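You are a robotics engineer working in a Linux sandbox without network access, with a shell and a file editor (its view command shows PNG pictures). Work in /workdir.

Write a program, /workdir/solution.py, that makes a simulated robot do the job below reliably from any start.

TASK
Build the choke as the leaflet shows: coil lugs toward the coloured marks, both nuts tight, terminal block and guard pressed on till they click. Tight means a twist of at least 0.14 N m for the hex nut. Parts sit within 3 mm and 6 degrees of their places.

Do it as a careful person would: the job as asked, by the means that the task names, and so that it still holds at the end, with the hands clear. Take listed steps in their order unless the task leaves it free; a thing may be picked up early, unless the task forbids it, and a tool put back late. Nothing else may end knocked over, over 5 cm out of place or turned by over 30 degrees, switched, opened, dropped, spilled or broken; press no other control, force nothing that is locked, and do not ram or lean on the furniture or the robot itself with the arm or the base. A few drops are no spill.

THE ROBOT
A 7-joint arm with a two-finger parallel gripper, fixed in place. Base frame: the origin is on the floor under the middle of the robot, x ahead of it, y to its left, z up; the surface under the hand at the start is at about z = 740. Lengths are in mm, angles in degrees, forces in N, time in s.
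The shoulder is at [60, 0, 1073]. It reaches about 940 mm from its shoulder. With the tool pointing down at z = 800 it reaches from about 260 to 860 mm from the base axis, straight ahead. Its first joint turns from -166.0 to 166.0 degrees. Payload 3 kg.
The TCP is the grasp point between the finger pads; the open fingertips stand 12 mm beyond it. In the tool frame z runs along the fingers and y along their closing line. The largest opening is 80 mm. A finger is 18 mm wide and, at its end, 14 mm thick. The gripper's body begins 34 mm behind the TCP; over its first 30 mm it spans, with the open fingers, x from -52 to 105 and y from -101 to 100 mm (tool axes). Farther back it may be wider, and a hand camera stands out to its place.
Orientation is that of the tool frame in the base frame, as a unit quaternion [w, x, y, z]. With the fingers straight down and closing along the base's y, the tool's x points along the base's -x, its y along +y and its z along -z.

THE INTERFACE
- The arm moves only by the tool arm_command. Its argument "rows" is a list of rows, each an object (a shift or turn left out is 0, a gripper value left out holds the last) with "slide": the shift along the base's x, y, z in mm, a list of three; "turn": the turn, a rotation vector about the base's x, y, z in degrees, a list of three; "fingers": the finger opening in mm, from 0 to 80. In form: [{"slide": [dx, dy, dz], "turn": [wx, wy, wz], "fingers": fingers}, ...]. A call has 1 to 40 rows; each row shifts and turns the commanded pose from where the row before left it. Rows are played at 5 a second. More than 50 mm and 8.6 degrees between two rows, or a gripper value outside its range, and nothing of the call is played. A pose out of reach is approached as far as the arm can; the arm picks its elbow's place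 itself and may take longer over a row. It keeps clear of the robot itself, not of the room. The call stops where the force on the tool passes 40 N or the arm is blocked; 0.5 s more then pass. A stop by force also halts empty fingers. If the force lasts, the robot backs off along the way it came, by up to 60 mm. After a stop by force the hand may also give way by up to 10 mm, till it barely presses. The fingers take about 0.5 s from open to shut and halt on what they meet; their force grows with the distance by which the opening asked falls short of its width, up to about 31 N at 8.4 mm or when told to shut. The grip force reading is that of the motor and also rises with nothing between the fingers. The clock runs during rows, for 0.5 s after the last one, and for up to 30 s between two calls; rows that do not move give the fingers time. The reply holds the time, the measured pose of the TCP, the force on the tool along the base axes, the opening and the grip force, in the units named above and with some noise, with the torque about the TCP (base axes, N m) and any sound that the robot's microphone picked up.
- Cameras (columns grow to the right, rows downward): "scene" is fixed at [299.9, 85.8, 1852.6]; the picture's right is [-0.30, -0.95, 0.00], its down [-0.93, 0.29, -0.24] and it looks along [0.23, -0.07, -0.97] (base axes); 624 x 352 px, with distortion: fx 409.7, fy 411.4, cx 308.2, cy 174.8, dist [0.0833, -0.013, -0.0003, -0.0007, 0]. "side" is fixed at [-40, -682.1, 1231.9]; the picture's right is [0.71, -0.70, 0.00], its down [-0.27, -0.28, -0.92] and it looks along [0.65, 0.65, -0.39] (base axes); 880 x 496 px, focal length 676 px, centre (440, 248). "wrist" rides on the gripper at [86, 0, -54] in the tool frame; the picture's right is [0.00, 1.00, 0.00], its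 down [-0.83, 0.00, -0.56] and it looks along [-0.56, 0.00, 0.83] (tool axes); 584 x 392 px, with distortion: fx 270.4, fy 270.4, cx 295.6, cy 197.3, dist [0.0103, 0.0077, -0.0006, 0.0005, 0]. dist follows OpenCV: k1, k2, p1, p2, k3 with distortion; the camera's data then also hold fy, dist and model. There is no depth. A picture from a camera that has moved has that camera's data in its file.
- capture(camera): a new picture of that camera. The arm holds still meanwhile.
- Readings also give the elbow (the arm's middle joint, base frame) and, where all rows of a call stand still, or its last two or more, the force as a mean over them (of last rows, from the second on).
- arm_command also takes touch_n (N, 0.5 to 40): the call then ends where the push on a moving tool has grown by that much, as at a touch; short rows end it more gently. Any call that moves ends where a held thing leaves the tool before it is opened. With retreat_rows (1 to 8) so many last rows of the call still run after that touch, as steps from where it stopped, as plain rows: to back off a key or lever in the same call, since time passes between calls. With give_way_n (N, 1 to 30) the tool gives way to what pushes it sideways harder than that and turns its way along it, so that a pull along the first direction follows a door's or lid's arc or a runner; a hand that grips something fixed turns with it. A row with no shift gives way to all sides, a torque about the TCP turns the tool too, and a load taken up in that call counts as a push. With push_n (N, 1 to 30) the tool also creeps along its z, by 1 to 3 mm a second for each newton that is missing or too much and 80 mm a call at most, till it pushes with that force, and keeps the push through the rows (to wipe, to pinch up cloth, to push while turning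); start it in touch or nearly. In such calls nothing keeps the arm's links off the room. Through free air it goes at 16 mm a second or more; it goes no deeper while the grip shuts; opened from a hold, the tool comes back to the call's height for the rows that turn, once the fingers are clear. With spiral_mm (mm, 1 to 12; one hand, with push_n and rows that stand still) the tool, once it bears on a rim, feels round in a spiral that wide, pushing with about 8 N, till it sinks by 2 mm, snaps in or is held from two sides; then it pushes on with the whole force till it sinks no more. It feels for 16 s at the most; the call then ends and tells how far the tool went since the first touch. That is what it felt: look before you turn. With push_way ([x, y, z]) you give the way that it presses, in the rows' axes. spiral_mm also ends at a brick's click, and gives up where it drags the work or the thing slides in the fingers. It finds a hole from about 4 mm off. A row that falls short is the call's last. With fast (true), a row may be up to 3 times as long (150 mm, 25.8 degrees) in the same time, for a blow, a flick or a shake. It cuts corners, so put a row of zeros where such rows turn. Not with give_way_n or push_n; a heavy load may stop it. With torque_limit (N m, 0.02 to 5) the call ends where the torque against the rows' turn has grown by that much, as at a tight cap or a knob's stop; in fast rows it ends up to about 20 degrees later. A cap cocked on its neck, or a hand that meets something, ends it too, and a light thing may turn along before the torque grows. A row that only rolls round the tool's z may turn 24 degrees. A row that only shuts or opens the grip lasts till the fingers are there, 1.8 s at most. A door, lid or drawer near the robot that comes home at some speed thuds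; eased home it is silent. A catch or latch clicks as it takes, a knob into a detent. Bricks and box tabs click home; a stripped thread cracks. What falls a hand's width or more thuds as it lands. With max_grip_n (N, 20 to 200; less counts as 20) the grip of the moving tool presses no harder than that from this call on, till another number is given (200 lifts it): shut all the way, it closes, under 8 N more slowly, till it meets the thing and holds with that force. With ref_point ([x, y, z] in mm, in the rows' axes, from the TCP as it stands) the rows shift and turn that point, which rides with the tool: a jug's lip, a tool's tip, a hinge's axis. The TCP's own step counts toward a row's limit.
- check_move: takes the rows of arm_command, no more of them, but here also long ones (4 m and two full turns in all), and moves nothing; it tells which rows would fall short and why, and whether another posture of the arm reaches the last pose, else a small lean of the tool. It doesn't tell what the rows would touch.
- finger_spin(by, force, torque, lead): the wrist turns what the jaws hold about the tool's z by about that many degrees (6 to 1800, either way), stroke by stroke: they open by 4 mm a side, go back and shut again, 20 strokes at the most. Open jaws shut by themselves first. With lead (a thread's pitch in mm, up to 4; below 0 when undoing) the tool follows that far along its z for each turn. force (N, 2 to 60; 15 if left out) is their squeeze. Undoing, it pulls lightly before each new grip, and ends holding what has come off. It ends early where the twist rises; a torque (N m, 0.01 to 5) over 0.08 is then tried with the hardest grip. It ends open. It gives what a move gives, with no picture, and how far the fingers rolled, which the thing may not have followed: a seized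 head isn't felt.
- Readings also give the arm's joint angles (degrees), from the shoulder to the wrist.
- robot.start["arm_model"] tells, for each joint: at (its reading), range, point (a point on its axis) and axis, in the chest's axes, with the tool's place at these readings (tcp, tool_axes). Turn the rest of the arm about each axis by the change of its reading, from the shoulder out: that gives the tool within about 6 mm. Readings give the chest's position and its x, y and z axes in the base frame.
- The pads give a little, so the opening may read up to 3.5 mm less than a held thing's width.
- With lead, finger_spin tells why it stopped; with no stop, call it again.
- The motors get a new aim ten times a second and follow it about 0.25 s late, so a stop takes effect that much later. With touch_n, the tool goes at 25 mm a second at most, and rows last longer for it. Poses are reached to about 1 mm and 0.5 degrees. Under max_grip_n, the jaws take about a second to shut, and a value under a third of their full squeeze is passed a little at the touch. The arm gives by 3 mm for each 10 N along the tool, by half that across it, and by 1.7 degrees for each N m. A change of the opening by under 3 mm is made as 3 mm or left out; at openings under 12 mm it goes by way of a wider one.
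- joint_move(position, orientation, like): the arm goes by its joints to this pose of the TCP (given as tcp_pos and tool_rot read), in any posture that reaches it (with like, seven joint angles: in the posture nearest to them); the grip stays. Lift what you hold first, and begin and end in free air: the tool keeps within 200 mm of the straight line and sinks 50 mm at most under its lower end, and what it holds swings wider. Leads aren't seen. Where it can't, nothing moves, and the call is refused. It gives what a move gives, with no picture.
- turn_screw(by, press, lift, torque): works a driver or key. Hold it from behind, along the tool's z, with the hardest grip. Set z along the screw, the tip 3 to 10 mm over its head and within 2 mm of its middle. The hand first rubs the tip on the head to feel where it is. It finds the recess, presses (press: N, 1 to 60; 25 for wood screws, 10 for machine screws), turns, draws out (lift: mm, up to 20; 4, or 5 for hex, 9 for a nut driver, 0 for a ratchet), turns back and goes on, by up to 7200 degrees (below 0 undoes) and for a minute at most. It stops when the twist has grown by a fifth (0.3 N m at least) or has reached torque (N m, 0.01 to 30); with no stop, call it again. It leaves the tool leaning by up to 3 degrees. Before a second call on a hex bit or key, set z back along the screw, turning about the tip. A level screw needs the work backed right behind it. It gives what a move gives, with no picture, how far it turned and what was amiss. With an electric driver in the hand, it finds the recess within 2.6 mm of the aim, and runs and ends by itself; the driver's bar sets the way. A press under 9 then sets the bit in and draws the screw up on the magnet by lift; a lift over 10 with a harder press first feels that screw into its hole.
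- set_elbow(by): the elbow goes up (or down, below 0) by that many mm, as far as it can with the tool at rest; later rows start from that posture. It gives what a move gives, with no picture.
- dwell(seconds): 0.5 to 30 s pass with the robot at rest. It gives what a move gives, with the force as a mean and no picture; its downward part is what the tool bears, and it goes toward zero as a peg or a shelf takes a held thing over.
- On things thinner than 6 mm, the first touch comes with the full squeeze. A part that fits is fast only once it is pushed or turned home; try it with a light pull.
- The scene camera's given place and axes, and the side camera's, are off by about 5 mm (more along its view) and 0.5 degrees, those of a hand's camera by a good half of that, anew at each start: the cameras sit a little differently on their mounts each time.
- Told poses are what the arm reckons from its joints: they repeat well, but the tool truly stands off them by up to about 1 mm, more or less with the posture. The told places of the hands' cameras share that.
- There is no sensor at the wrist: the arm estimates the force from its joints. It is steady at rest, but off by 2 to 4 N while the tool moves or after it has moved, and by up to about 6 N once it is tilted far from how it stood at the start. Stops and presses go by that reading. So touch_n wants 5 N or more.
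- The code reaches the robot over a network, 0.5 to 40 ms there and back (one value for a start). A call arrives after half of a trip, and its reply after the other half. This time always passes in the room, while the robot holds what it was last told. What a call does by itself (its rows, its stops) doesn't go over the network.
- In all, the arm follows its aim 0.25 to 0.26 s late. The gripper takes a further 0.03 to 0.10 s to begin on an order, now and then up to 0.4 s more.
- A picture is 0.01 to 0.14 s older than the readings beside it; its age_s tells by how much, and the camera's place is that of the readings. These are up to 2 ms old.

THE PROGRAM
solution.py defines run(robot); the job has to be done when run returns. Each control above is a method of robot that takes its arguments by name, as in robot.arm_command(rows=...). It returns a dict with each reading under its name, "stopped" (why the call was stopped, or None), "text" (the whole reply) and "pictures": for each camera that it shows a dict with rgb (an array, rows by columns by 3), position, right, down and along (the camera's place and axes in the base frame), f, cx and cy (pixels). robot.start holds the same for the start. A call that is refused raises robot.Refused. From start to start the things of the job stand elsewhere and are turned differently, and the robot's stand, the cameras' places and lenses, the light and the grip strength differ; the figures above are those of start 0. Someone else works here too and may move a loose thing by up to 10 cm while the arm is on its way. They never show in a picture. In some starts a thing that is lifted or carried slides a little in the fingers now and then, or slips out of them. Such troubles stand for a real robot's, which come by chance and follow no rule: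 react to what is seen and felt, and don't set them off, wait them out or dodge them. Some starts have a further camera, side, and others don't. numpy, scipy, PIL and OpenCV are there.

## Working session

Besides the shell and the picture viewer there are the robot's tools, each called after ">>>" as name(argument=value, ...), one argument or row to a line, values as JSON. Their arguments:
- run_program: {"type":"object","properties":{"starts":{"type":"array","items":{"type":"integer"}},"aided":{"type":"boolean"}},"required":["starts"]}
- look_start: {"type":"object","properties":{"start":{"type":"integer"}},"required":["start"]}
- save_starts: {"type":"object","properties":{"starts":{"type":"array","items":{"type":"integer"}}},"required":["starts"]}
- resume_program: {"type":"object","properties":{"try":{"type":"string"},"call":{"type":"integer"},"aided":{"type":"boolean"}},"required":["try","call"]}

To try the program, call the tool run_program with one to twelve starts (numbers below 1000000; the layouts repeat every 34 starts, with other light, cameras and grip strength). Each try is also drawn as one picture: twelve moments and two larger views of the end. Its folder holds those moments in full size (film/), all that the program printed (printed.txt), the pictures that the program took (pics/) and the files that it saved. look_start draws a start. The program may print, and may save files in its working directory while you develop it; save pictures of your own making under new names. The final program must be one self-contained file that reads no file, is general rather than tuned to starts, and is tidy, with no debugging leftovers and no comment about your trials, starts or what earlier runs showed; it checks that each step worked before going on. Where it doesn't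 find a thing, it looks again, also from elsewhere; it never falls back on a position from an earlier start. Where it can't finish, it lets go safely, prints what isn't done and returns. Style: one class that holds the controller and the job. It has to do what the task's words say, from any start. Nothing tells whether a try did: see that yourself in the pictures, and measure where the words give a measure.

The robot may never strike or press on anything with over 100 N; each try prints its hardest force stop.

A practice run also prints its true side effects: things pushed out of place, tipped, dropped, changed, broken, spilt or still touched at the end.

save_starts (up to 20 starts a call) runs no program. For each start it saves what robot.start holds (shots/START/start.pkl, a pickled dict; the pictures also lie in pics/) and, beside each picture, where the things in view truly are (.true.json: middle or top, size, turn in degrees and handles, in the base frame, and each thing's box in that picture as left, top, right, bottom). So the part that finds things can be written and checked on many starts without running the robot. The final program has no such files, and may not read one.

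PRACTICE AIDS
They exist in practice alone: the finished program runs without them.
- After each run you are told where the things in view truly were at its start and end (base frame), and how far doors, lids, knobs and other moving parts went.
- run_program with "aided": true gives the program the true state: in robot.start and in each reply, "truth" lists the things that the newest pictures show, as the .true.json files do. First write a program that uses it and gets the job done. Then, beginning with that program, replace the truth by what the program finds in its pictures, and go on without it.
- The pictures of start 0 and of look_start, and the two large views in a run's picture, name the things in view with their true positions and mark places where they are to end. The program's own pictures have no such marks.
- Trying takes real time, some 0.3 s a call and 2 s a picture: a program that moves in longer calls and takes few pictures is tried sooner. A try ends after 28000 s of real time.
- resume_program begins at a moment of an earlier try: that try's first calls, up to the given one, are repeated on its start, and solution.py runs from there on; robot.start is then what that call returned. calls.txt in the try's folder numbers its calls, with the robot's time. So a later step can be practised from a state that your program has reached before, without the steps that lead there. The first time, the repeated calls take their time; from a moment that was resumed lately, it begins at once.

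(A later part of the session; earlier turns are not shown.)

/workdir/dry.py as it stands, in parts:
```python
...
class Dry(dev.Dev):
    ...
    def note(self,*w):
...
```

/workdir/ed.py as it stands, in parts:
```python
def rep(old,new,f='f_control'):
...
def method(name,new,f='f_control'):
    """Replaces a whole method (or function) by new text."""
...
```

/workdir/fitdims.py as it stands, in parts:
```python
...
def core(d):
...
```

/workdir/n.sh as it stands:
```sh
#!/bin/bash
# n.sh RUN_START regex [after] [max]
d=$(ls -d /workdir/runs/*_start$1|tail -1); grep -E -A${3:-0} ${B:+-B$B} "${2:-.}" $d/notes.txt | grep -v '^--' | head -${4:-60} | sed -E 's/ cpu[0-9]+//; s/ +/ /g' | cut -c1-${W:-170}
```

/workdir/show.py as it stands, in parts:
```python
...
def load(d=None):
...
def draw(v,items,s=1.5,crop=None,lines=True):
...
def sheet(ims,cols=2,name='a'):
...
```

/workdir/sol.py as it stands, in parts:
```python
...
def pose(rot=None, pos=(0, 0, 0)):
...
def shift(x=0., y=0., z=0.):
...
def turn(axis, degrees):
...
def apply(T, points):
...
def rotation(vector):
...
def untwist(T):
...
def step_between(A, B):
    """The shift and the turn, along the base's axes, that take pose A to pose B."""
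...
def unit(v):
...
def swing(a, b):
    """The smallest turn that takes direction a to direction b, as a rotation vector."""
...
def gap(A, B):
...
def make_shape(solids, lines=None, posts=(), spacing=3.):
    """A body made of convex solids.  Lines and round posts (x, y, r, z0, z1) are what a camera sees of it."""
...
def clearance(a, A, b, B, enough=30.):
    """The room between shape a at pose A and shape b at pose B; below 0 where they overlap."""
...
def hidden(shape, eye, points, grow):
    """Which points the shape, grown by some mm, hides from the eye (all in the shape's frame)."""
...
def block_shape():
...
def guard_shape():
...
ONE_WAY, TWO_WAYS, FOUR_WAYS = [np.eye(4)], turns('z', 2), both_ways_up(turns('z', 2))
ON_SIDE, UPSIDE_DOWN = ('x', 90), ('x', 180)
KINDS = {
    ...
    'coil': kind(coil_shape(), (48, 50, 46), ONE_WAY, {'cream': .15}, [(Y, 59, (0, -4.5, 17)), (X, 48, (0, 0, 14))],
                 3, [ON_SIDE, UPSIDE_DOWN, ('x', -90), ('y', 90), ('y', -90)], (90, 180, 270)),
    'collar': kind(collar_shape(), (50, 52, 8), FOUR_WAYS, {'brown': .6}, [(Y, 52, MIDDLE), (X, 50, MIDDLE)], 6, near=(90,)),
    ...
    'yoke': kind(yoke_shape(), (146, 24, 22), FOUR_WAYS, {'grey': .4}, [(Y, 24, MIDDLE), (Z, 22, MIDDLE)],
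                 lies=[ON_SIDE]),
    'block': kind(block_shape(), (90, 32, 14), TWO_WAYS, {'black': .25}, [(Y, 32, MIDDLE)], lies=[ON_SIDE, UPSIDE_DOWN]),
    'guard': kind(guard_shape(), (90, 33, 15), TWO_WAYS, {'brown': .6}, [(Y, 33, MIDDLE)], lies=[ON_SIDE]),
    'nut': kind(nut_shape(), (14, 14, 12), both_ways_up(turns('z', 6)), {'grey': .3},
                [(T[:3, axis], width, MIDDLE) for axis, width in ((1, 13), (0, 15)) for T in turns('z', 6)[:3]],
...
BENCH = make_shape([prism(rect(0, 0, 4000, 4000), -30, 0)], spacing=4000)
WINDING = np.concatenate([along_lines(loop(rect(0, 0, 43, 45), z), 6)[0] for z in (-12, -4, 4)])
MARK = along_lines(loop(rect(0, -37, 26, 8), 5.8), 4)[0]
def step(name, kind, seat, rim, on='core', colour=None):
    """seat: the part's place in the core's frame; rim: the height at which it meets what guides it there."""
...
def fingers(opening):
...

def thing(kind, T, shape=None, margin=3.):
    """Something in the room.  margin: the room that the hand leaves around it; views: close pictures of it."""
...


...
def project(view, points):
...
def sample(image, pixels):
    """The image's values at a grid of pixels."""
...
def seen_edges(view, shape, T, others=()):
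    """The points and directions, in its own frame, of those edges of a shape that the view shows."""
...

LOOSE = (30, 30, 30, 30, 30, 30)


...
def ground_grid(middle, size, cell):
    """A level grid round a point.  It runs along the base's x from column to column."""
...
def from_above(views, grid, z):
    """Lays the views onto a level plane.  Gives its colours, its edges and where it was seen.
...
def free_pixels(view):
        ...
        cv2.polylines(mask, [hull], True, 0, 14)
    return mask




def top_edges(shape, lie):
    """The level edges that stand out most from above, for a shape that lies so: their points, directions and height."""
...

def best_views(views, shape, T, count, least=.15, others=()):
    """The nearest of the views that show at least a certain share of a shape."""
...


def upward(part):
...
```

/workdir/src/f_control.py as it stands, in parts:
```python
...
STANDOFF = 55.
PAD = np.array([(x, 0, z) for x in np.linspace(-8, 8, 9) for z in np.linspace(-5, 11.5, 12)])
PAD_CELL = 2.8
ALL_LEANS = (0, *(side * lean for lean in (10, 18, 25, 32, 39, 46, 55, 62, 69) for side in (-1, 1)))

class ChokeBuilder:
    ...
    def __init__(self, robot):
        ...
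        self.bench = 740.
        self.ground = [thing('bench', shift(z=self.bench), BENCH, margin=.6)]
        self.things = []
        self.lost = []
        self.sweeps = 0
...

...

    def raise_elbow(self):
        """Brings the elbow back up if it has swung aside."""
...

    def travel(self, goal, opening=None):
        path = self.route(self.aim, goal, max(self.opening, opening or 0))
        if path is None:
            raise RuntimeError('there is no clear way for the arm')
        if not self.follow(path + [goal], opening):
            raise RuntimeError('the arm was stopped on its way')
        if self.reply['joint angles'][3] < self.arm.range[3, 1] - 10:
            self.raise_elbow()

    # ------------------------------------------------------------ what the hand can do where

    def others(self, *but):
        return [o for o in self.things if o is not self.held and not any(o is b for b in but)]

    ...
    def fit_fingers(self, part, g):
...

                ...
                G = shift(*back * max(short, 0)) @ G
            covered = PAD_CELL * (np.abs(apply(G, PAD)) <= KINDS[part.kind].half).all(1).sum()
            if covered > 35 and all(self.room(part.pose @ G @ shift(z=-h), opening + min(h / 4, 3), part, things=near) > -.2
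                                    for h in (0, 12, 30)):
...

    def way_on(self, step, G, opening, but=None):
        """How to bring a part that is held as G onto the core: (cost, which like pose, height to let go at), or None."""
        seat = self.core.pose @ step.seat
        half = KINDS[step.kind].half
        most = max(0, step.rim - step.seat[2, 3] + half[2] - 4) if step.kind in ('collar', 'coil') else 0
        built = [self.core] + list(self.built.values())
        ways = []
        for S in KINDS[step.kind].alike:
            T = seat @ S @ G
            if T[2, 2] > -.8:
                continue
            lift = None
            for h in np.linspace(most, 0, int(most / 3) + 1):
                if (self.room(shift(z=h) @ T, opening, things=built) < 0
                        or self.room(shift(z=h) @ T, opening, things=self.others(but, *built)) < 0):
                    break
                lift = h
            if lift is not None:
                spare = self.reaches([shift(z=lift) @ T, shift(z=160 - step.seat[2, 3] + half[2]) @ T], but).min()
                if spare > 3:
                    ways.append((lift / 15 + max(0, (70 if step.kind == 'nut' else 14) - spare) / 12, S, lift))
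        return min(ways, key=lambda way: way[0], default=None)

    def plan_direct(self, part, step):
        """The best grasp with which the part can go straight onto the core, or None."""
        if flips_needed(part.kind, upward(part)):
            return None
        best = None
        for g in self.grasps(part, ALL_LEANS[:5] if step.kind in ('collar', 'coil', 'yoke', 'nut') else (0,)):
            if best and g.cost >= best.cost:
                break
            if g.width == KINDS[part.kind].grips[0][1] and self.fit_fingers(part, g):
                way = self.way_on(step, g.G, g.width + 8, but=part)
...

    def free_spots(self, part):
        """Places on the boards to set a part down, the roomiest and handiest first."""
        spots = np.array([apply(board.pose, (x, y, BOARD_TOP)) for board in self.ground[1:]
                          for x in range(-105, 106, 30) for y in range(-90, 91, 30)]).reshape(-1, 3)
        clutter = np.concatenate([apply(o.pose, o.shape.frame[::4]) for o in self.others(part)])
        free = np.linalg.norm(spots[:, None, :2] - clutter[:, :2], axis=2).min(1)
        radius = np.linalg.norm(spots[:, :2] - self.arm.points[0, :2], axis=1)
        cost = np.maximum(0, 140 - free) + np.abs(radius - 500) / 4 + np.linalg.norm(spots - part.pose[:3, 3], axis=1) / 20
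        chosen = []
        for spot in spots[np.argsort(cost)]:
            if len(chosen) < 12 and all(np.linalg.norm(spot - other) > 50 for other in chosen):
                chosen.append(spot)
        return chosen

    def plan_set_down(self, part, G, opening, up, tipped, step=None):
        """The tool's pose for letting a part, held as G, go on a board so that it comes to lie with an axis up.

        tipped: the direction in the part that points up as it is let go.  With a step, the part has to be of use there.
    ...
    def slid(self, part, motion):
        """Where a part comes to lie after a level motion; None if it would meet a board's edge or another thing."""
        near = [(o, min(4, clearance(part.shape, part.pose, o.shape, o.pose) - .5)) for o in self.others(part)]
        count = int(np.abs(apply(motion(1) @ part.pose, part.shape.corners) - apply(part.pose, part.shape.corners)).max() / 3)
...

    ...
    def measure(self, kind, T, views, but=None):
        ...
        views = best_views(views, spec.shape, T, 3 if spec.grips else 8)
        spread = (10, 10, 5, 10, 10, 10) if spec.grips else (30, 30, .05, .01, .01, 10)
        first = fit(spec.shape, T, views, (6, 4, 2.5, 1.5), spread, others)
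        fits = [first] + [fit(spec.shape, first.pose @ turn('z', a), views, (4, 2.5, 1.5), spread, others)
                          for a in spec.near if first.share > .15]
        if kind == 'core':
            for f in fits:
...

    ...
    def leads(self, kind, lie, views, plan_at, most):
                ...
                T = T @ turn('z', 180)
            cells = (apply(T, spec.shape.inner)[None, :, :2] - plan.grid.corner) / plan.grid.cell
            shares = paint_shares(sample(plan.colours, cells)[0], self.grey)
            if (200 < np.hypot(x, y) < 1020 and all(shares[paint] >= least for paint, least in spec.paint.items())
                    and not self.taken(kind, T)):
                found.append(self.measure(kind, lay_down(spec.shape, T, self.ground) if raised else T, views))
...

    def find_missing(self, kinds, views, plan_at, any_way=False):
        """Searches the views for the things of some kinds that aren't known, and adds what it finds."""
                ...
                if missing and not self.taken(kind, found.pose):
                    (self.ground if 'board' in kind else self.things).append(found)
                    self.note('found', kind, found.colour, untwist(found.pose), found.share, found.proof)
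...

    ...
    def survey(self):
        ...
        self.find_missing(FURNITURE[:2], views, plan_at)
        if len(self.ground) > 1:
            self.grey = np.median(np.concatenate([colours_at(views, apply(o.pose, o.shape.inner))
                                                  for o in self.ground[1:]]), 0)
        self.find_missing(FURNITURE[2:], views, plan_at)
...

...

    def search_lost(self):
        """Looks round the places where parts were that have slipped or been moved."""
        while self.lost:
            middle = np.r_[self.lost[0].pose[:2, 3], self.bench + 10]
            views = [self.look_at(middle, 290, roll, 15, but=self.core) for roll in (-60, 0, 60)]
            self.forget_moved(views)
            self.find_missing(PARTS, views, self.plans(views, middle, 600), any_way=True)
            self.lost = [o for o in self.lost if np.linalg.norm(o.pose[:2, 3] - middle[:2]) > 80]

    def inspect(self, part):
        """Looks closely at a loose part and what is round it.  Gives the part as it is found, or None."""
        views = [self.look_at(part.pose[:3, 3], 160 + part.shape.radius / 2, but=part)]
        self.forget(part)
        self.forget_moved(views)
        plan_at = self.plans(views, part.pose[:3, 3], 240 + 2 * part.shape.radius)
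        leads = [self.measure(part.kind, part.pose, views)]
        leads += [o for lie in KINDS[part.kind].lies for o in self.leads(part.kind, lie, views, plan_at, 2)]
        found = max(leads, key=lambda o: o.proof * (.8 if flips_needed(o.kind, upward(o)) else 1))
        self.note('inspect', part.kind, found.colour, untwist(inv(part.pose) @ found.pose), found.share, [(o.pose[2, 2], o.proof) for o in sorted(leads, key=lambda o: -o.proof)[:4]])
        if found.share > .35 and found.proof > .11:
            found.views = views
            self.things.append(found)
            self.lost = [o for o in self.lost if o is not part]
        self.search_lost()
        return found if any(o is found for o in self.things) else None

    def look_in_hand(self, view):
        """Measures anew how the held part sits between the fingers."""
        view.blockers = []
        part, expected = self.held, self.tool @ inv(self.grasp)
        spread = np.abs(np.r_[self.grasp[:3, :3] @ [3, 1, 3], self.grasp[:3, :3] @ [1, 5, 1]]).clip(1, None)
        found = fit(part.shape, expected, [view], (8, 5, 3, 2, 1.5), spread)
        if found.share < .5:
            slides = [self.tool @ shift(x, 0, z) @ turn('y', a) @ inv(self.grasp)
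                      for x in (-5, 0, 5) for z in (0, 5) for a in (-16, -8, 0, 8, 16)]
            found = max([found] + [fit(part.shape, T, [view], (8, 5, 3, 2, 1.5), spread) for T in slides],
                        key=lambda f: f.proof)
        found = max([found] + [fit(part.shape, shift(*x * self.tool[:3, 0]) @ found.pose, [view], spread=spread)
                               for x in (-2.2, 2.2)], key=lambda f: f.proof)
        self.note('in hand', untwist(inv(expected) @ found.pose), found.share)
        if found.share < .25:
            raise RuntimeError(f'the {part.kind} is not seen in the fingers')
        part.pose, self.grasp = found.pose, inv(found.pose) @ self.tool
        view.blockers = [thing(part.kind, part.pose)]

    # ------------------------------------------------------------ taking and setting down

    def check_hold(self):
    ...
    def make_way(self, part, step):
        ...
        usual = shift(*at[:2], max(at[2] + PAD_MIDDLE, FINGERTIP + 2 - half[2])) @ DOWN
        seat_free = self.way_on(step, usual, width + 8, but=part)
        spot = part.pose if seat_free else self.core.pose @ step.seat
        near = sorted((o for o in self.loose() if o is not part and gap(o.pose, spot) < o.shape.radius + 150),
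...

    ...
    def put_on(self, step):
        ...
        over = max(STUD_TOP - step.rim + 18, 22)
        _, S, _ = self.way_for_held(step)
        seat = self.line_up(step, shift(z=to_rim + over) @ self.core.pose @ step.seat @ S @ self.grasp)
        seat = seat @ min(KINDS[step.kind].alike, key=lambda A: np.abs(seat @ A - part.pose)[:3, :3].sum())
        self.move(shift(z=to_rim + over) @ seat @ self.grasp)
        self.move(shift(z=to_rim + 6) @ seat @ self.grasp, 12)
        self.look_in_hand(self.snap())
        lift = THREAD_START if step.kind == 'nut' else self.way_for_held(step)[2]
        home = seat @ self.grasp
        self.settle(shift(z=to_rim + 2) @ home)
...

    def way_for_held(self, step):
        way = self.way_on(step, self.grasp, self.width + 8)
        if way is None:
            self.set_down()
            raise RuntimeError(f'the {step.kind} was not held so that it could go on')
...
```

```bash
cd /workdir
cat show.py
```

```text
import sys,pickle,glob
from sol import *
def load(d=None):
    L=pickle.load(open((d or sorted(glob.glob('runs/*'))[-1])+'/log.pkl','rb'))
    for v,_ in L:
        if v.rgb.ndim<3: v.rgb=cv2.imdecode(v.rgb,1)
    return L
def draw(v,items,s=1.5,crop=None,lines=True):
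    im=cv2.resize(v.rgb[::-1,::-1,::-1],None,fx=s,fy=s,interpolation=cv2.INTER_CUBIC)
    O=[thing(k,T) for k,T,*_ in items if k in KINDS]; keep=v.blockers; v.blockers=[]
    for o in O if lines else []:
        P,_=seen_edges(v,o.shape,o.pose,[q for q in O if q is not o])
        if len(P):
            for p in ((v.size-.5-project(v,apply(o.pose,P)))*s-.5).round().astype(int): im[p[1]:p[1]+2,p[0]:p[0]+2]=(255,255,0)
    v.blockers=keep
    return im
def sheet(ims,cols=2,name='a'):
    ims=list(ims)
    while len(ims)%cols: ims.append(ims[0]*0)
    cv2.imwrite(f'v/{name}.png',np.vstack([np.hstack(ims[i:i+cols]) for i in range(0,len(ims),cols)]))
if __name__=='__main__':
    a=sys.argv[1:]; d=a.pop(0) if a and a[0].startswith('runs') else None
    L=load(d)
    if not a: print([(i,[k for k,T,h in t if h]) for i,(v,t) in enumerate(L) if any(h for k,T,h in t)],len(L))
    else: sheet([draw(*L[int(i)][:2],s=1.5 if len(a)<5 else 1) for i in a],2 if len(a)<5 else 3)
```

```bash
cd /workdir && cat >> show.py <<'E'
def crop(v,items,kind,size=110,out=200,lines=True,near=None):
    c=[t for t in items if t[0]==kind]; 
    T=min(c,key=lambda t:gap(t[1],v.tool if near is None else shift(*near)))[1]
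    s=out/size; im=draw(v,items,s,lines=lines); p=((v.size-project(v,T[:3,3][None])[0])*s).astype(int)
    im=cv2.copyMakeBorder(im,out,out,out,out,0); p=np.clip(p,0,np.array(im.shape[1::-1])-2*out)+out
    return im[p[1]-out//2:p[1]+out//2,p[0]-out//2:p[0]+out//2]
E
python - <<'E'
from show import *
L=load('runs/020_start30')
sheet([crop(*L[i],'nut',size=60 if i<101 else 100,lines=l) for l in (False,True) for i in range(96,104)],8)
E
```

```text
(no output)
```

View /workdir/v/a.png

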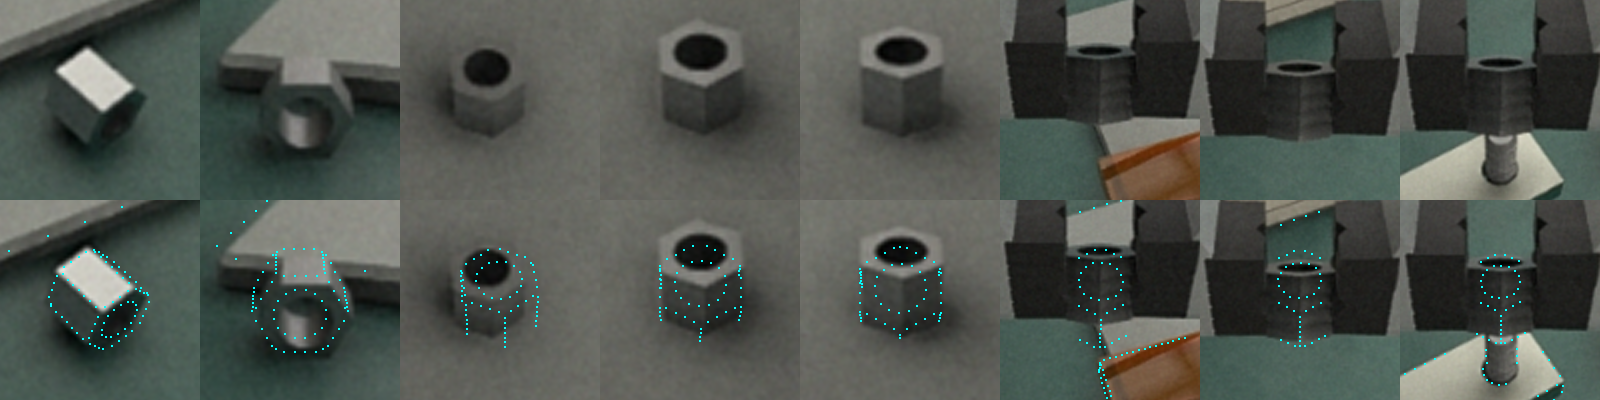

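```bash
cd /workdir && ./n.sh 22 "passed|40 N|force on the tool (was|passed)" 0 5; W=400 ./n.sh 22 "stop stopped" 0 40 | grep -v "as much as was asked" | cut -c1-300; B=3 ./n.sh 22 "thud" 1 14; cat runs/020_*/notes.txt | grep " inspect " | sed -E 's/.*inspect ([a-z]+) .*\] ([0-9.]+) .*/\1 \2/' | sort | awk '{a[$1]=a[$1]" "$2} END{for(k in a)print k,a[k]}' | sed 's/ 0\././g' | cut -c1-300;  cat runs/020_*/notes.txt | grep -c elbow; grep -n "expected=\|ground\[1:\]\|ground\[:1\]\|self.ground +" src/*.py dev.py dry.py t2.py plot.py | cut -c1-150
```

```text
1044 c658 v217 stop stopped in row 30: the force on the tool passed its limit at 62 N (the readings are from after the stop); the commanded pose is now the measured one [
1044 c658 v217 stop stopped in row 30: the force on the tool passed its limit at 62 N (the readings are from after the stop); the commanded pose is now the measured one [266.4 469. 887.7] (-1.50 -1.30 2.10) (30.10 13.60 35.20 135.00 -13.60 34.00 -3.80)
1035 c656 v217 grip 32.30 40.00
1044 c658 v217 stop stopped in row 30: the force on the tool passed its limit at 62 N (the readings are from after the stop); the commanded pose is now the measured one [
1044 c658 v217 SETBACK the arm was stopped on its way
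1046 c659 v217 heard thud, thud
1057 c667 v217 END
yoke .14.26.44.44.47.54.58.67.70.72.74.74.75.75.76.78.78.79.79.80.83.84.87.88.89
guard .63.74.74.76.78.79.81.86.91
nut .54.57.58.62.70.75.76.77.77.79.80.80.81.81.83.84
block .60.65.67.70.71.72.73.78.86
coil .12.29.31.34.68.68.69.69.71.71.71.73.75.75.75.75.75.76.77.77.77.78.78.78.79.80.80.80.81.81.81.83.83.84.84.84.84.85.85.85.85.85.85.85.85.86.88.90.90.90.91.92.92.92
collar .60.61.61.62.62.65.66.66.66.68.69.69.70.70.70.70.71.71.72.72.72.73.73.73.74.74.75.75.75.75.75.75.76.76.77.77.77.77.78.78.78.79.79.79.79.79.79.79.79.80.80.81.81.81.81.82.82.82.83.83.83.83.83.83.83.83.83.84.84.84.84.85.85.85.86.87.88
bar .57.57.57.58.58.58.59.60.77.77.84.84.85.85.87
74
src/c_vision.py:93:def fit(shape, T, views, reaches=(4, 2.5, 1.5), spread=LOOSE, others=(), expected=None):
src/f_control.py:158:        for other in self.ground + self.others() if things is None else things:
src/f_control.py:172:        for other in self.ground + self.others(but):
src/f_control.py:210:        near = [o for o in self.ground + self.others() if gap(o.pose, part.pose) < o.shape.radius + 320]
src/f_control.py:267:        spots = np.array([apply(board.pose, (x, y, BOARD_TOP)) for board in self.ground[1:]
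src/f_control.py:488:        rivals = self.others() + (self.ground[1:] if 'board' in kind or kind == 'leaflet' else [])
src/f_control.py:520:            missing = spec.count - sum(o.kind == kind for o in self.ground + self.things)
src/f_control.py:574:        self.ground, self.things = self.ground[:1], []
src/f_control.py:583:                                                  for o in self.ground[1:]]), 0)
src/f_control.py:589:        if len(self.ground + self.things) <= sum(spec.count for spec in KINDS.values()):
dev.py:16:        self.log.append((w,[(o.kind,o.pose.copy(),o is self.held) for o in self.ground[1:]+self.things])); return v
dev.py:21:        return dict(ground=[bare(o) for o in self.ground[1:]],things=[bare(o) for o in self.things],aim=self.aim,mount=self.mount,grey=self.
dev.py:29:        self.ground=self.ground[:1]+[full(d) for d in s['ground']]; self.things=[full(d) for d in s['things']]
t2.py:19:    b.grey=np.median(np.concatenate([colours_at(V,apply(o.pose,o.shape.inner)) for o in b.ground[1:]]),0)
t2.py:33:    print(n,f'{t1-t0:.1f} {time.time()-t1:.1f}s',single,[o.colour for o in b.things if o.colour],[f'{o.kind} {o.proof:.2f}' for o in b.ground
t2.py:34:    pickle.dump([(o.kind,o.pose,o.colour,o.margin) for o in b.ground[1:]+b.things],open(f'v/world{n}.pkl','wb'))
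plot.py:7:    for t in b.ground[1:]+b.things:
```

```bash
cd /workdir && W=200 ./n.sh 22 "^(768|8[0-9][0-9]|9[0-9][0-9]|10[0-9][0-9]) " 0 50 | grep -v "elbow\|STEP"; ls runs/020_start22/film; python - <<'E'
from show import *
L=load('runs/020_start22')
sheet([cv2.resize(draw(*L[i],s=1,lines=True),None,fx=.68,fy=.68,interpolation=cv2.INTER_AREA) for i in (91,92,93,94,213,214,215,216)],4)
E
```

```text
768 c470 v130 found yoke None [585.8 27.27 753.62 57.69 106.74 82.88] 0.55 0.36
768 c470 v130 SETBACK no yoke is to be found
885 c553 v169 found yoke None [677.43 506.88 740.01 -2.84 -3.89 129.64] 0.43 0.21
885 c553 v169 SETBACK no yoke is to be found
892 c556 v170 inspect yoke None [ 0.3 -2.63 -2.66 -3.23 -0.79 0.47] 0.47 ((0.99 0.08))
904 c562 v173 found yoke None [717.06 468.89 738.39 -10. -20.78 128.88] 0.74 0.23
908 c564 v174 inspect yoke None [-0.48 -0.38 -0.04 -1.33 -0.01 -0.12] 0.54 ((0.94 0.08))
918 c570 v177 found yoke None [823.85 428.68 761.46 93.03 23.24 39.82] 0.69 0.25
921 c572 v178 inspect yoke None [-1.12 -0.4 -0.02 -0.63 -1.57 2.12] 0.14 ((-0.05 -0.06))
1018 c645 v214 found yoke None [581.27 34.07 754.29 57.32 106.51 82.57] 0.51 0.31
1018 c645 v214 SETBACK no yoke is to be found
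1024 c648 v215 inspect yoke None [-16.42 -0.29 -9.4 -22.51 -1.97 -3.31] 0.44 ((0.14 0.13) (-0.26 0.08))
1024 c648 v215 direct None
1024 c648 v215 move yoke None
1024 c648 v215 move yoke None
1024 c648 v215 push yoke None
1027 c650 v216 inspect guard None [ 0.12 0.08 0.2 0.64 -0.26 -0.01] 0.81 ((1.00 0.42) (1.00 0.39) (-0.03 0.18) (-0.01 0.13))
1027 c650 v216 move guard (33 0 47 [0. 0. 1.] [ 66.19 510.78 761.06 13.81 0. -0. ])
1030 c652 v217 before grasp [-0.23 0.33 0.48 0.08 0.41 -0.14] 0.78
1035 c656 v217 grip 32.30 40.00
1044 c658 v217 stop stopped in row 30: the force on the tool passed its limit at 62 N (the readings are from after the stop); the commanded pose is now the measured one [266.4 469. 887.7] (-1.50 -1.30
1044 c658 v217 SETBACK the arm was stopped on its way
1046 c659 v217 heard thud, thud
1057 c667 v217 END
00_0s.png
01_40s.png
02_80s.png
03_118s.png
04_170s.png
05_239s.png
06_336s.png
07_476s.png
08_668s.png
09_786s.png
10_921s.png
11_1057s.png
```

View /workdir/v/a.png

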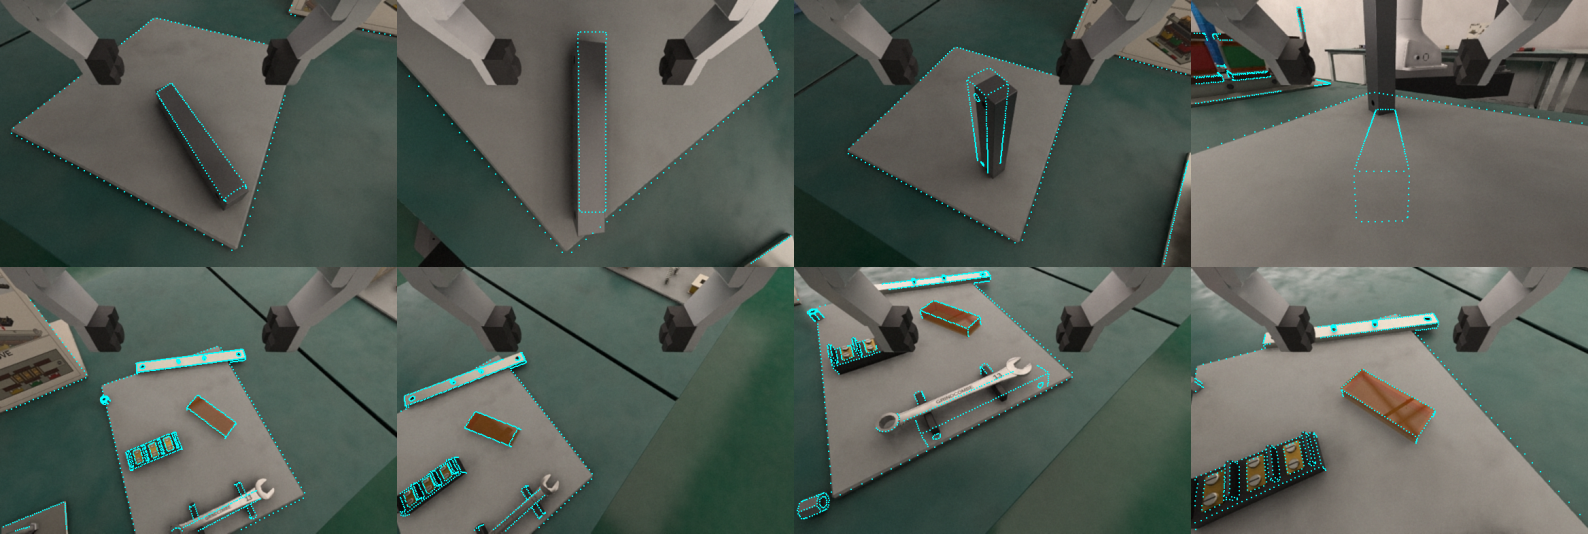

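```bash
cd /workdir && cp -r src src_020 && python - <<'E'
from ed import *
# ---- fit with axes
rep('''def fit(shape, T, views, reaches=(4, 2.5, 1.5), spread=LOOSE, others=(), expected=None):
    """Moves a shape from pose T till its edges lie on those in the views.

    spread: how far it may plausibly be from the expected pose, along and about its own axes.
    Gives the pose, the share of its edges in sight that were found, and how much they speak for that pose.
    """
    expected = T if expected is None else expected
    stiffness = np.diag(.5 / np.square(spread))
''','''def fit(shape, T, views, reaches=(4, 2.5, 1.5), spread=LOOSE, others=(), axes=np.eye(3)):
    """Moves a shape from pose T till its edges lie on those in the views.

    spread: how far it may plausibly be from there, along and about the base's axes, or others that are given.
    Gives the pose, the share of its edges in sight that were found, and how much they speak for that pose.
    """
    expected, to_axes = T, np.kron(np.eye(2), axes.T @ T[:3, :3])
    stiffness = to_axes.T @ np.diag(.5 / np.square(spread)) @ to_axes
''','c_vision')
rep("LOOSE = (30, 30, 30, 30, 30, 30)\n","LOOSE, RESTING, LEVEL = (10, 10, 5, 10, 10, 10), (10, 10, .5, .4, .4, 10), (30, 30, .05, .01, .01, 10)\n",'c_vision')
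rep("spread=LOOSE, others=(), axes","spread=LOOSE, others=(), axes",'c_vision')
rep("""    return mask




def top_edges""","""    return mask


def top_edges""",'d_search')
rep('''def best_views(''','''def fit_part(shape, T, views, ground, others):
    """Fits a loose part as resting on the ground, or in any pose if that suits the views much better."""
    free = fit(shape, T, views, (6, 4, 2.5, 1.5), LOOSE, others)
    free.proof -= .2 * abs(free.proof)
    fits = [free]
    for start in (T, free.pose):
        for reaches in ((6, 4), (2.5, 1.5)):
            found = fit(shape, lay_down(shape, start, ground), views, reaches, RESTING, others)
            start = found.pose
        fits.append(found)
        if found.share > .7:
            break
    return max(fits, key=lambda f: f.proof)


def sight_lines(spec):
    """Directions, in its own frame, from which a kind of thing looks different."""
    z, a = np.linspace(-.995, .995, 180), 2.4 * np.arange(180)
    lines = np.c_[np.sqrt(1 - z * z) * np.cos(a), np.sqrt(1 - z * z) * np.sin(a), z]
    like = np.array([(S @ turn('z', a))[:3, :3] for S in spec.alike for a in (0, *spec.near)])
    rank = (like @ lines.T).transpose(2, 0, 1) @ (.2, .5, 1)
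    return lines[rank[:, 0] > rank.max(1) - .02]


def likely_poses(spec, view, middle, known, grey):
    """Poses of any tilt round a point in which a kind of thing would explain edges that no known thing does.

    Gives (score, pose), the best first.
    """
    upright = shift(*middle) @ pose(rotation(swing(view.camera[:3, 3] - middle, UP))) @ shift(*-middle)
    turned = SimpleNamespace(**{**vars(view), 'camera': upright @ view.camera, 'tool': upright @ view.tool})
    eye, cell = turned.camera[:3, 3], 2 if spec.shape.radius < 60 else 3
    explained = apply(upright, np.concatenate([apply(o.pose, seen_edges(view, o.shape, o.pose, [
        q for q in known if q is not o])[0]) for o in known]))
    found = []
    for z in middle[2] + np.array([-65, -25, 15, 55]):
        plan = from_above([turned], ground_grid(middle, (230 + spec.shape.radius,) * 2, cell), z)
        cells = (eye + (explained - eye) * ((z - eye[2]) / (explained[:, 2:] - eye[2])))[:, :2] - plan.grid.corner
        mask = np.ones(plan.edges.shape, np.float32)
        for x, y in np.round(cells / cell).astype(int):
            cv2.circle(mask, (int(x), int(y)), 1, .25, -1)
        plan.edges *= mask
        for line in sight_lines(spec):
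            lie = pose(rotation(swing(line, UP)))
            seen = ~hidden(spec.shape, 1e4 * line, spec.shape.points, -.3) & (np.abs(spec.shape.directions @ line) < .9)
            points, directions = (apply(lie, v[seen])[:, :2] for v in (spec.shape.points, spec.shape.directions))
            for score, x, y, a in likely_places(plan, points @ (1, 1j), unit(directions) @ (1, 1j), 360)[:4]:
                T = pose(rotation(swing(UP, eye - (x, y, z))), (x, y, z)) @ turn('z', a) @ lie
                if painted_as(spec, T, plan, grey):
                    found.append((score, inv(upright) @ T))
    return sorted(found, key=lambda lead: -lead[0])


def painted_as(spec, T, plan, grey):
    """Whether a plan has the colours of a kind of thing at pose T."""
    cells = (apply(T, spec.shape.inner)[None, :, :2] - plan.grid.corner) / plan.grid.cell
    shares = paint_shares(sample(plan.colours, cells)[0], grey)
    return all(shares[paint] >= least for paint, least in spec.paint.items())


def best_views(''','d_search')
rep("ON_SIDE, UPSIDE_DOWN = ('x', 90), ('x', 180)","ON_SIDE, ON_END, UPSIDE_DOWN = ('x', 90), ('y', 90), ('x', 180)",'b_parts')
rep("3, [ON_SIDE, UPSIDE_DOWN, ('x', -90), ('y', 90), ('y', -90)]","3, [ON_SIDE, ON_END, UPSIDE_DOWN, ('x', -90), ('y', -90)]",'b_parts')
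rep("""                 lies=[ON_SIDE]),
    'block': kind(block_shape(), (90, 32, 14), TWO_WAYS, {'black': .25}, [(Y, 32, MIDDLE)], lies=[ON_SIDE, UPSIDE_DOWN]),
    'guard': kind(guard_shape(), (90, 33, 15), TWO_WAYS, {'brown': .6}, [(Y, 33, MIDDLE)], lies=[ON_SIDE]),
""","""                 lies=[ON_SIDE, ON_END]),
    'block': kind(block_shape(), (90, 32, 14), TWO_WAYS, {'black': .25}, [(Y, 32, MIDDLE)],
                  lies=[ON_SIDE, ON_END, UPSIDE_DOWN]),
    'guard': kind(guard_shape(), (90, 33, 15), TWO_WAYS, {'brown': .6}, [(Y, 33, MIDDLE)], lies=[ON_SIDE, ON_END]),
""",'b_parts')
rep("""WINDING = ""","""PLATE = make_shape(KINDS['core'].shape.solids[:1], spacing=8.)
WINDING = """,'b_parts')

# ---- ground as a property
rep("""        self.ground = [thing('bench', shift(z=self.bench), BENCH, margin=.6)]
        self.things = []
""","""        self.boards = []
        self.things = []
""")
rep("""    def others(self, *but):""",'''    @property
    def ground(self):
        """What a loose part may lie on."""
        plate = [thing('plate', self.core.pose, PLATE, margin=self.core.margin)] if self.core else []
        return [thing('bench', shift(z=self.bench), BENCH, margin=.6)] + self.boards + plate

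    def others(self, *but):''')
rep("rivals = self.others() + (self.ground[1:] if","rivals = self.others() + (self.boards if")
rep("sum(o.kind == kind for o in self.ground + self.things)","sum(o.kind == kind for o in self.boards + self.things)")
rep("(self.ground if 'board' in kind else self.things).append(found)","(self.boards if 'board' in kind else self.things).append(found)")
rep("self.ground, self.things = self.ground[:1], []","self.boards, self.things, self.core = [], [], None")
rep("""        if len(self.ground) > 1:
            self.grey = np.median(np.concatenate([colours_at(views, apply(o.pose, o.shape.inner))
                                                  for o in self.ground[1:]]), 0)""","""        if self.boards:
            self.grey = np.median(np.concatenate([colours_at(views, apply(o.pose, o.shape.inner))
                                                  for o in self.boards]), 0)""")
rep("if len(self.ground + self.things) <= sum(spec.count for spec in KINDS.values()):","if any(map(self.missing, KINDS)):")
rep("""            missing = spec.count - sum(o.kind == kind for o in self.boards + self.things)
""","""            missing = self.missing(kind)
""")
rep("""    def find_missing(""","""    def missing(self, kind):
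        return KINDS[kind].count - sum(o.kind == kind for o in self.boards + self.things)

    def find_missing(""")
rep("""            cells = (apply(T, spec.shape.inner)[None, :, :2] - plan.grid.corner) / plan.grid.cell
            shares = paint_shares(sample(plan.colours, cells)[0], self.grey)
            if (200 < np.hypot(x, y) < 1020 and all(shares[paint] >= least for paint, least in spec.paint.items())
                    and not self.taken(kind, T)):""","""            if 200 < np.hypot(x, y) < 1020 and painted_as(spec, T, plan, self.grey) and not self.taken(kind, T):""")
rep("""        spread = (10, 10, 5, 10, 10, 10) if spec.grips else (30, 30, .05, .01, .01, 10)
        first = fit(spec.shape, T, views, (6, 4, 2.5, 1.5), spread, others)
        fits = [first] + [fit(spec.shape, first.pose @ turn('z', a), views, (4, 2.5, 1.5), spread, others)
                          for a in spec.near if first.share > .15]
""","""
        def fitted(start):
            if spec.grips:
                return fit_part(spec.shape, start, views, self.ground, others)
            return fit(spec.shape, start, views, (6, 4, 2.5, 1.5), LEVEL, others)

        first = fitted(T)
        fits = [first] + [fitted(first.pose @ turn('z', a)) for a in spec.near if first.share > .15]
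""")
method('free_spots','''
    def free_spots(self, part):
        """Places on the boards, away from the bench's edge, to set a part down; the roomiest and handiest first."""
        spots = np.array([apply(board.pose, (x, y * np.sign(board.pose[:2, 1] @ board.pose[:2, 3]), BOARD_TOP))
                          for board in self.boards for x in range(-105, 106, 30) for y in range(-30, 91, 30)])
        if not self.boards:
            return []
        clutter = np.concatenate([apply(o.pose, o.shape.frame[::4]) for o in self.others(part)])
        free = np.linalg.norm(spots[:, None, :2] - clutter[:, :2], axis=2).min(1)
        radius = np.linalg.norm(spots[:, :2] - self.arm.points[0, :2], axis=1)
        cost = np.maximum(0, 140 - free) + np.abs(radius - 560) / 4 + np.linalg.norm(spots - part.pose[:3, 3], axis=1) / 20
        chosen = []
        for spot in spots[np.argsort(cost)]:
            if len(chosen) < 12 and all(np.linalg.norm(spot - other) > 50 for other in chosen):
                chosen.append(spot)
        return chosen
''')

# ---- travel
method('raise_elbow','''
    def mend_posture(self):
        """Brings the arm back to its usual posture, elbow up, if it has drifted from it and there is room."""
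        now, usual = np.array(self.reply['joint angles']), postures(self.arm, [self.aim])[0][0]
        if abs(now - usual)[2] > 25 and usual[3] < self.arm.range[3, 1] - 2:
            turns, places = forward(self.arm, np.linspace(now, usual, 7))[:2]
            if all(self.room(pose(R, p), self.opening, carrying=True) > 20 for R, p in zip(turns, places)):
                x, y, z, w = Rotation.from_matrix(self.aim[:3, :3]).as_quat()
                self.read(self.robot.joint_move(position=self.aim[:3, 3].tolist(), orientation=[w, x, y, z],
                                                like=usual.tolist()))
                self.note('posture', now.round(), np.round(self.reply['joint angles']), step_between(self.aim, self.tool), self.reply['stopped'])
                self.aim = self.stopping_place([self.aim])
                self.check_hold()

    def low_way(self, goal):
        """The first stretch of the way to a higher pose, for as far as the held part can be carried low."""
        a, b = polar(self.arm, self.aim), polar(self.arm, goal)
        for share in np.linspace(1, .2, 9) if self.held and b[2] > a[2] + 20 else ():
            path = self.arc(a, np.r_[a[:2] + share * (b - a)[:2], a[2], b[3:]])
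            if path and all(self.room(T, self.opening, carrying=True) > 12 for T in path[::-1]) \\
                    and self.reaches(path).min() > 0 and self.route(path[-1], goal, self.opening):
                return path
        return []
''')
method('travel','''
    def travel(self, goal, opening=None):
        self.mend_posture()
        low = self.low_way(goal)
        path = self.route(low[-1] if low else self.aim, goal, max(self.opening, opening or 0))
        if path is None:
            raise RuntimeError('there is no clear way for the arm')
        if not self.follow(low + path + [goal], opening):
            raise RuntimeError('the arm was stopped on its way')
''')

# ---- planning
rep("""            covered = PAD_CELL * (np.abs(apply(G, PAD)) <= KINDS[part.kind].half).all(1).sum()
            if covered > 35 and""","""            covered = pad_area(part.kind, G)
            if covered > LEAST_PAD_AREA and""")
rep("""PAD = np.array([(x, 0, z) for x in np.linspace(-8, 8, 9) for z in np.linspace(-5, 11.5, 12)])
PAD_CELL = 2.8
""","""LEAST_PAD_AREA = 35.  # square mm
""")
rep("""def thing(kind""",'''def pad_area(kind, G):
    """How much of a finger's pad bears on a part, with the tool at pose G in the part's frame."""
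    pad = [(x, 0, z) for x in np.linspace(-8, 8, 9) for z in np.linspace(-5, 11.5, 12)]
    return 2.8 * (np.abs(apply(G, pad)) <= KINDS[kind].half).all(1).sum()


def thing(kind''','b_parts')
method('way_on','''
    def way_on(self, step, G, opening, but=None):
        """How to bring a part that is held as G onto the core: (cost, which like pose, height to let go at), or None."""
        seat, spec = self.core.pose @ step.seat, KINDS[step.kind]
        to_rim = step.rim - step.seat[2, 3] + spec.half[2]
        if any(clearance(spec.shape, shift(z=h) @ seat, o.shape, o.pose) < 0
               for o in self.loose() if o is not but for h in np.arange(0, to_rim + 30, 6)):
            return None
        lifts = np.linspace(to_rim - 4, 0, int(to_rim / 3)) if step.kind in ('collar', 'coil') else [0]
        built = [self.core] + list(self.built.values())
        ways = []
        for S in spec.alike:
            T = seat @ S @ G
            if T[2, 2] > -.8:
                continue
            lift = None
            for h in [THREAD_START] if step.kind == 'nut' else lifts:
                if (self.room(shift(z=h) @ T, opening, things=built) < 0
                        or self.room(shift(z=h) @ T, opening, things=self.others(but, *built)) < 0):
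                    break
                lift = h
            if lift is not None:
                spare = self.reaches([shift(z=lift) @ T, shift(z=160 - step.seat[2, 3] + spec.half[2]) @ T], but).min()
                if spare > 3:
                    ways.append((lift / 15 + max(0, (70 if step.kind == 'nut' else 14) - spare) / 12, S, lift))
        return min(ways, key=lambda way: way[0], default=None)

    def leans_for(self, step):
        """The leans with which a part may be held for its step.  Small and pressed ones lean only if the arm has to."""
        upright = from_polar(self.arm, [*polar(self.arm, self.core.pose @ step.seat @ DOWN)[:3], 0, 0, 0])
        return ALL_LEANS[:5] if step.kind in ('collar', 'coil', 'yoke') or self.reaches([upright])[0] < 5 else (0,)
''')
rep("for g in self.grasps(part, ALL_LEANS[:5] if step.kind in ('collar', 'coil', 'yoke', 'nut') else (0,)):","for g in self.grasps(part, self.leans_for(step)):")
rep("""        seat_free = self.way_on(step, usual, width + 8, but=part)
""","""        seat_free = any(self.way_on(step, usual @ turn('y', lean), width + 8, but=part) for lean in self.leans_for(step))
""")
rep("""        lift = THREAD_START if step.kind == 'nut' else self.way_for_held(step)[2]
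""","""        lift = self.way_for_held(step)[2]
""")
rep("""        _, S, _ = self.way_for_held(step)
""","""        self.look_in_hand(self.snap())
        _, S, _ = self.way_for_held(step)
""")
rep("""        seat = seat @ min(KINDS[step.kind].alike""","""        self.way_for_held(step)
        seat = seat @ min(KINDS[step.kind].alike""")
rep("""        if way is None:
            self.set_down()""","""        if way is None or pad_area(step.kind, self.grasp) < LEAST_PAD_AREA:
            self.set_down()""")
rep("min(4, clearance(part.shape, part.pose, o.shape, o.pose) - .5)","min(4, clearance(part.shape, part.pose, o.shape, o.pose) - 1.5)")

# ---- looking
method('look_in_hand','''
    def look_in_hand(self, view):
        """Measures anew how the held part sits between the fingers."""
        view.blockers = []
        part, expected = self.held, self.tool @ inv(self.grasp)

        def best(starts, reaches):
            return max((fit(part.shape, T, [view], reaches, (3, 1, 3, 1, 5, 1), axes=self.tool[:3, :3]) for T in starts),
                       key=lambda f: f.proof)

        found = best([expected], (8, 5, 3, 2, 1.5))
        if found.share < .55:
            found = best([expected] + [self.tool @ shift(x, 0, z) @ turn('y', a) @ inv(self.grasp) for x in (-5, 0, 5)
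                                       for z in (0, 5) for a in (-16, -8, 0, 8, 16)], (8, 5, 3, 2, 1.5))
        found = best([shift(*x * self.tool[:3, 0]) @ found.pose for x in (0, -2.2, 2.2)], (4, 2.5, 1.5))
        self.note('in hand', untwist(inv(expected) @ found.pose), found.share)
        if found.share < .25:
            raise RuntimeError(f'the {part.kind} is not seen in the fingers')
        part.pose, self.grasp = found.pose, inv(found.pose) @ self.tool
        view.blockers = [thing(part.kind, part.pose)]
''')
method('inspect','''
    def inspect(self, part):
        """Looks closely at a loose part and what is round it.  Gives the part as it is found, or None."""
        views, place = [], part.pose[:3, 3]
        self.forget(part)
        for roll in (0, 70, -70):
            self.things.append(part)
            try:
                views.append(self.look_at(place, 160 + part.shape.radius / 2, roll, but=part))
            finally:
                self.things.pop()
            self.forget_moved(views)
            plan_at = self.plans(views, place, 240 + 2 * part.shape.radius)
            leads = [self.measure(part.kind, part.pose, views)]
            if leads[0].share < .75 or part.kind in ('nut', 'yoke', 'bar'):
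                leads += [o for lie in KINDS[part.kind].lies for o in self.leads(part.kind, lie, views, plan_at, 2)]
            found = max(leads, key=lambda o: o.proof * (.8 if upward(o) @ upward(part) < .5 else 1))
            self.note('inspect', part.kind, found.colour, untwist(inv(part.pose) @ found.pose), found.share, [(o.pose[2, 2], o.proof) for o in sorted(leads, key=lambda o: -o.proof)[:3]])
            if found.share > .65 or found.share < .2:
                break
        if found.share > .45 and found.proof > .11:
            found.views = views
            self.things.append(found)
            self.lost = [o for o in self.lost if o is not part]
        self.search_lost()
        return found if any(o is found for o in self.things) else None
''')
method('search_lost','''
    def search_lost(self):
        """Looks round the places where parts were that have slipped or been moved."""
        while self.lost:
            middle, kind = np.r_[self.lost[0].pose[:2, 3], self.bench + 40], self.lost[0].kind
            views = [self.look_at(middle, 270, roll, pitch, but=self.core) for roll, pitch in ((-75, 10), (0, 30), (75, 10))]
            self.forget_moved(views)
            self.find_missing(PARTS, views, self.plans(views, middle, 600), any_way=True)
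            if self.missing(kind):
                self.find_fallen(kind, views, middle)
            self.lost = [o for o in self.lost if self.missing(o.kind)
                         and (o.kind != kind or np.linalg.norm(o.pose[:2, 3] - middle[:2]) > 80)]

    def find_fallen(self, kind, views, middle):
        """Searches round a point for a part that may lean on something or lie on top of it, and adds it."""
        spec, known = KINDS[kind], [o for o in self.others() if gap(o.pose, shift(*middle)) < 300 + o.shape.radius]
        for view in sorted(views, key=lambda view: view.camera[2, 2]):
            fits = []
            for _, T in likely_poses(spec, view, middle, known + self.boards, self.grey)[:40]:
                ray = unit(T[:3, 3] - view.camera[:3, 3])
                starts = [shift(*d * ray) @ T for d in range(-24, 25, 8)]
                fits += [fit(spec.shape, T, views, (5,), others=known) for T in starts
                         if apply(T, spec.shape.corners)[:, 2].min() > self.bench - 10]
            leads = [self.measure(kind, f.pose, views) for f in sorted(fits, key=lambda f: -f.proof)[:12]]
            leads = [o for o in leads if o.share > .5 and o.proof > .2 and not self.taken(kind, o.pose)]
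            self.note('fallen', kind, [(untwist(inv(self.core.pose) @ o.pose).round(), o.share, o.proof) for o in sorted(leads, key=lambda o: -o.proof)[:2]])
            if leads:
                self.things.append(max(leads, key=lambda o: o.proof))
                return
''')
E
grep -n "def choose" -A32 src/f_control.py | head -5
```

```text
812:    def choose(self, step):
813-        """The loose part that suits a step best; searches where none is known."""
814-        self.search_lost()
815-        for _ in range(3):
816-            parts = [o for o in self.loose() if o.kind == step.kind and (o.colour == step.colour or not o.views)]
```

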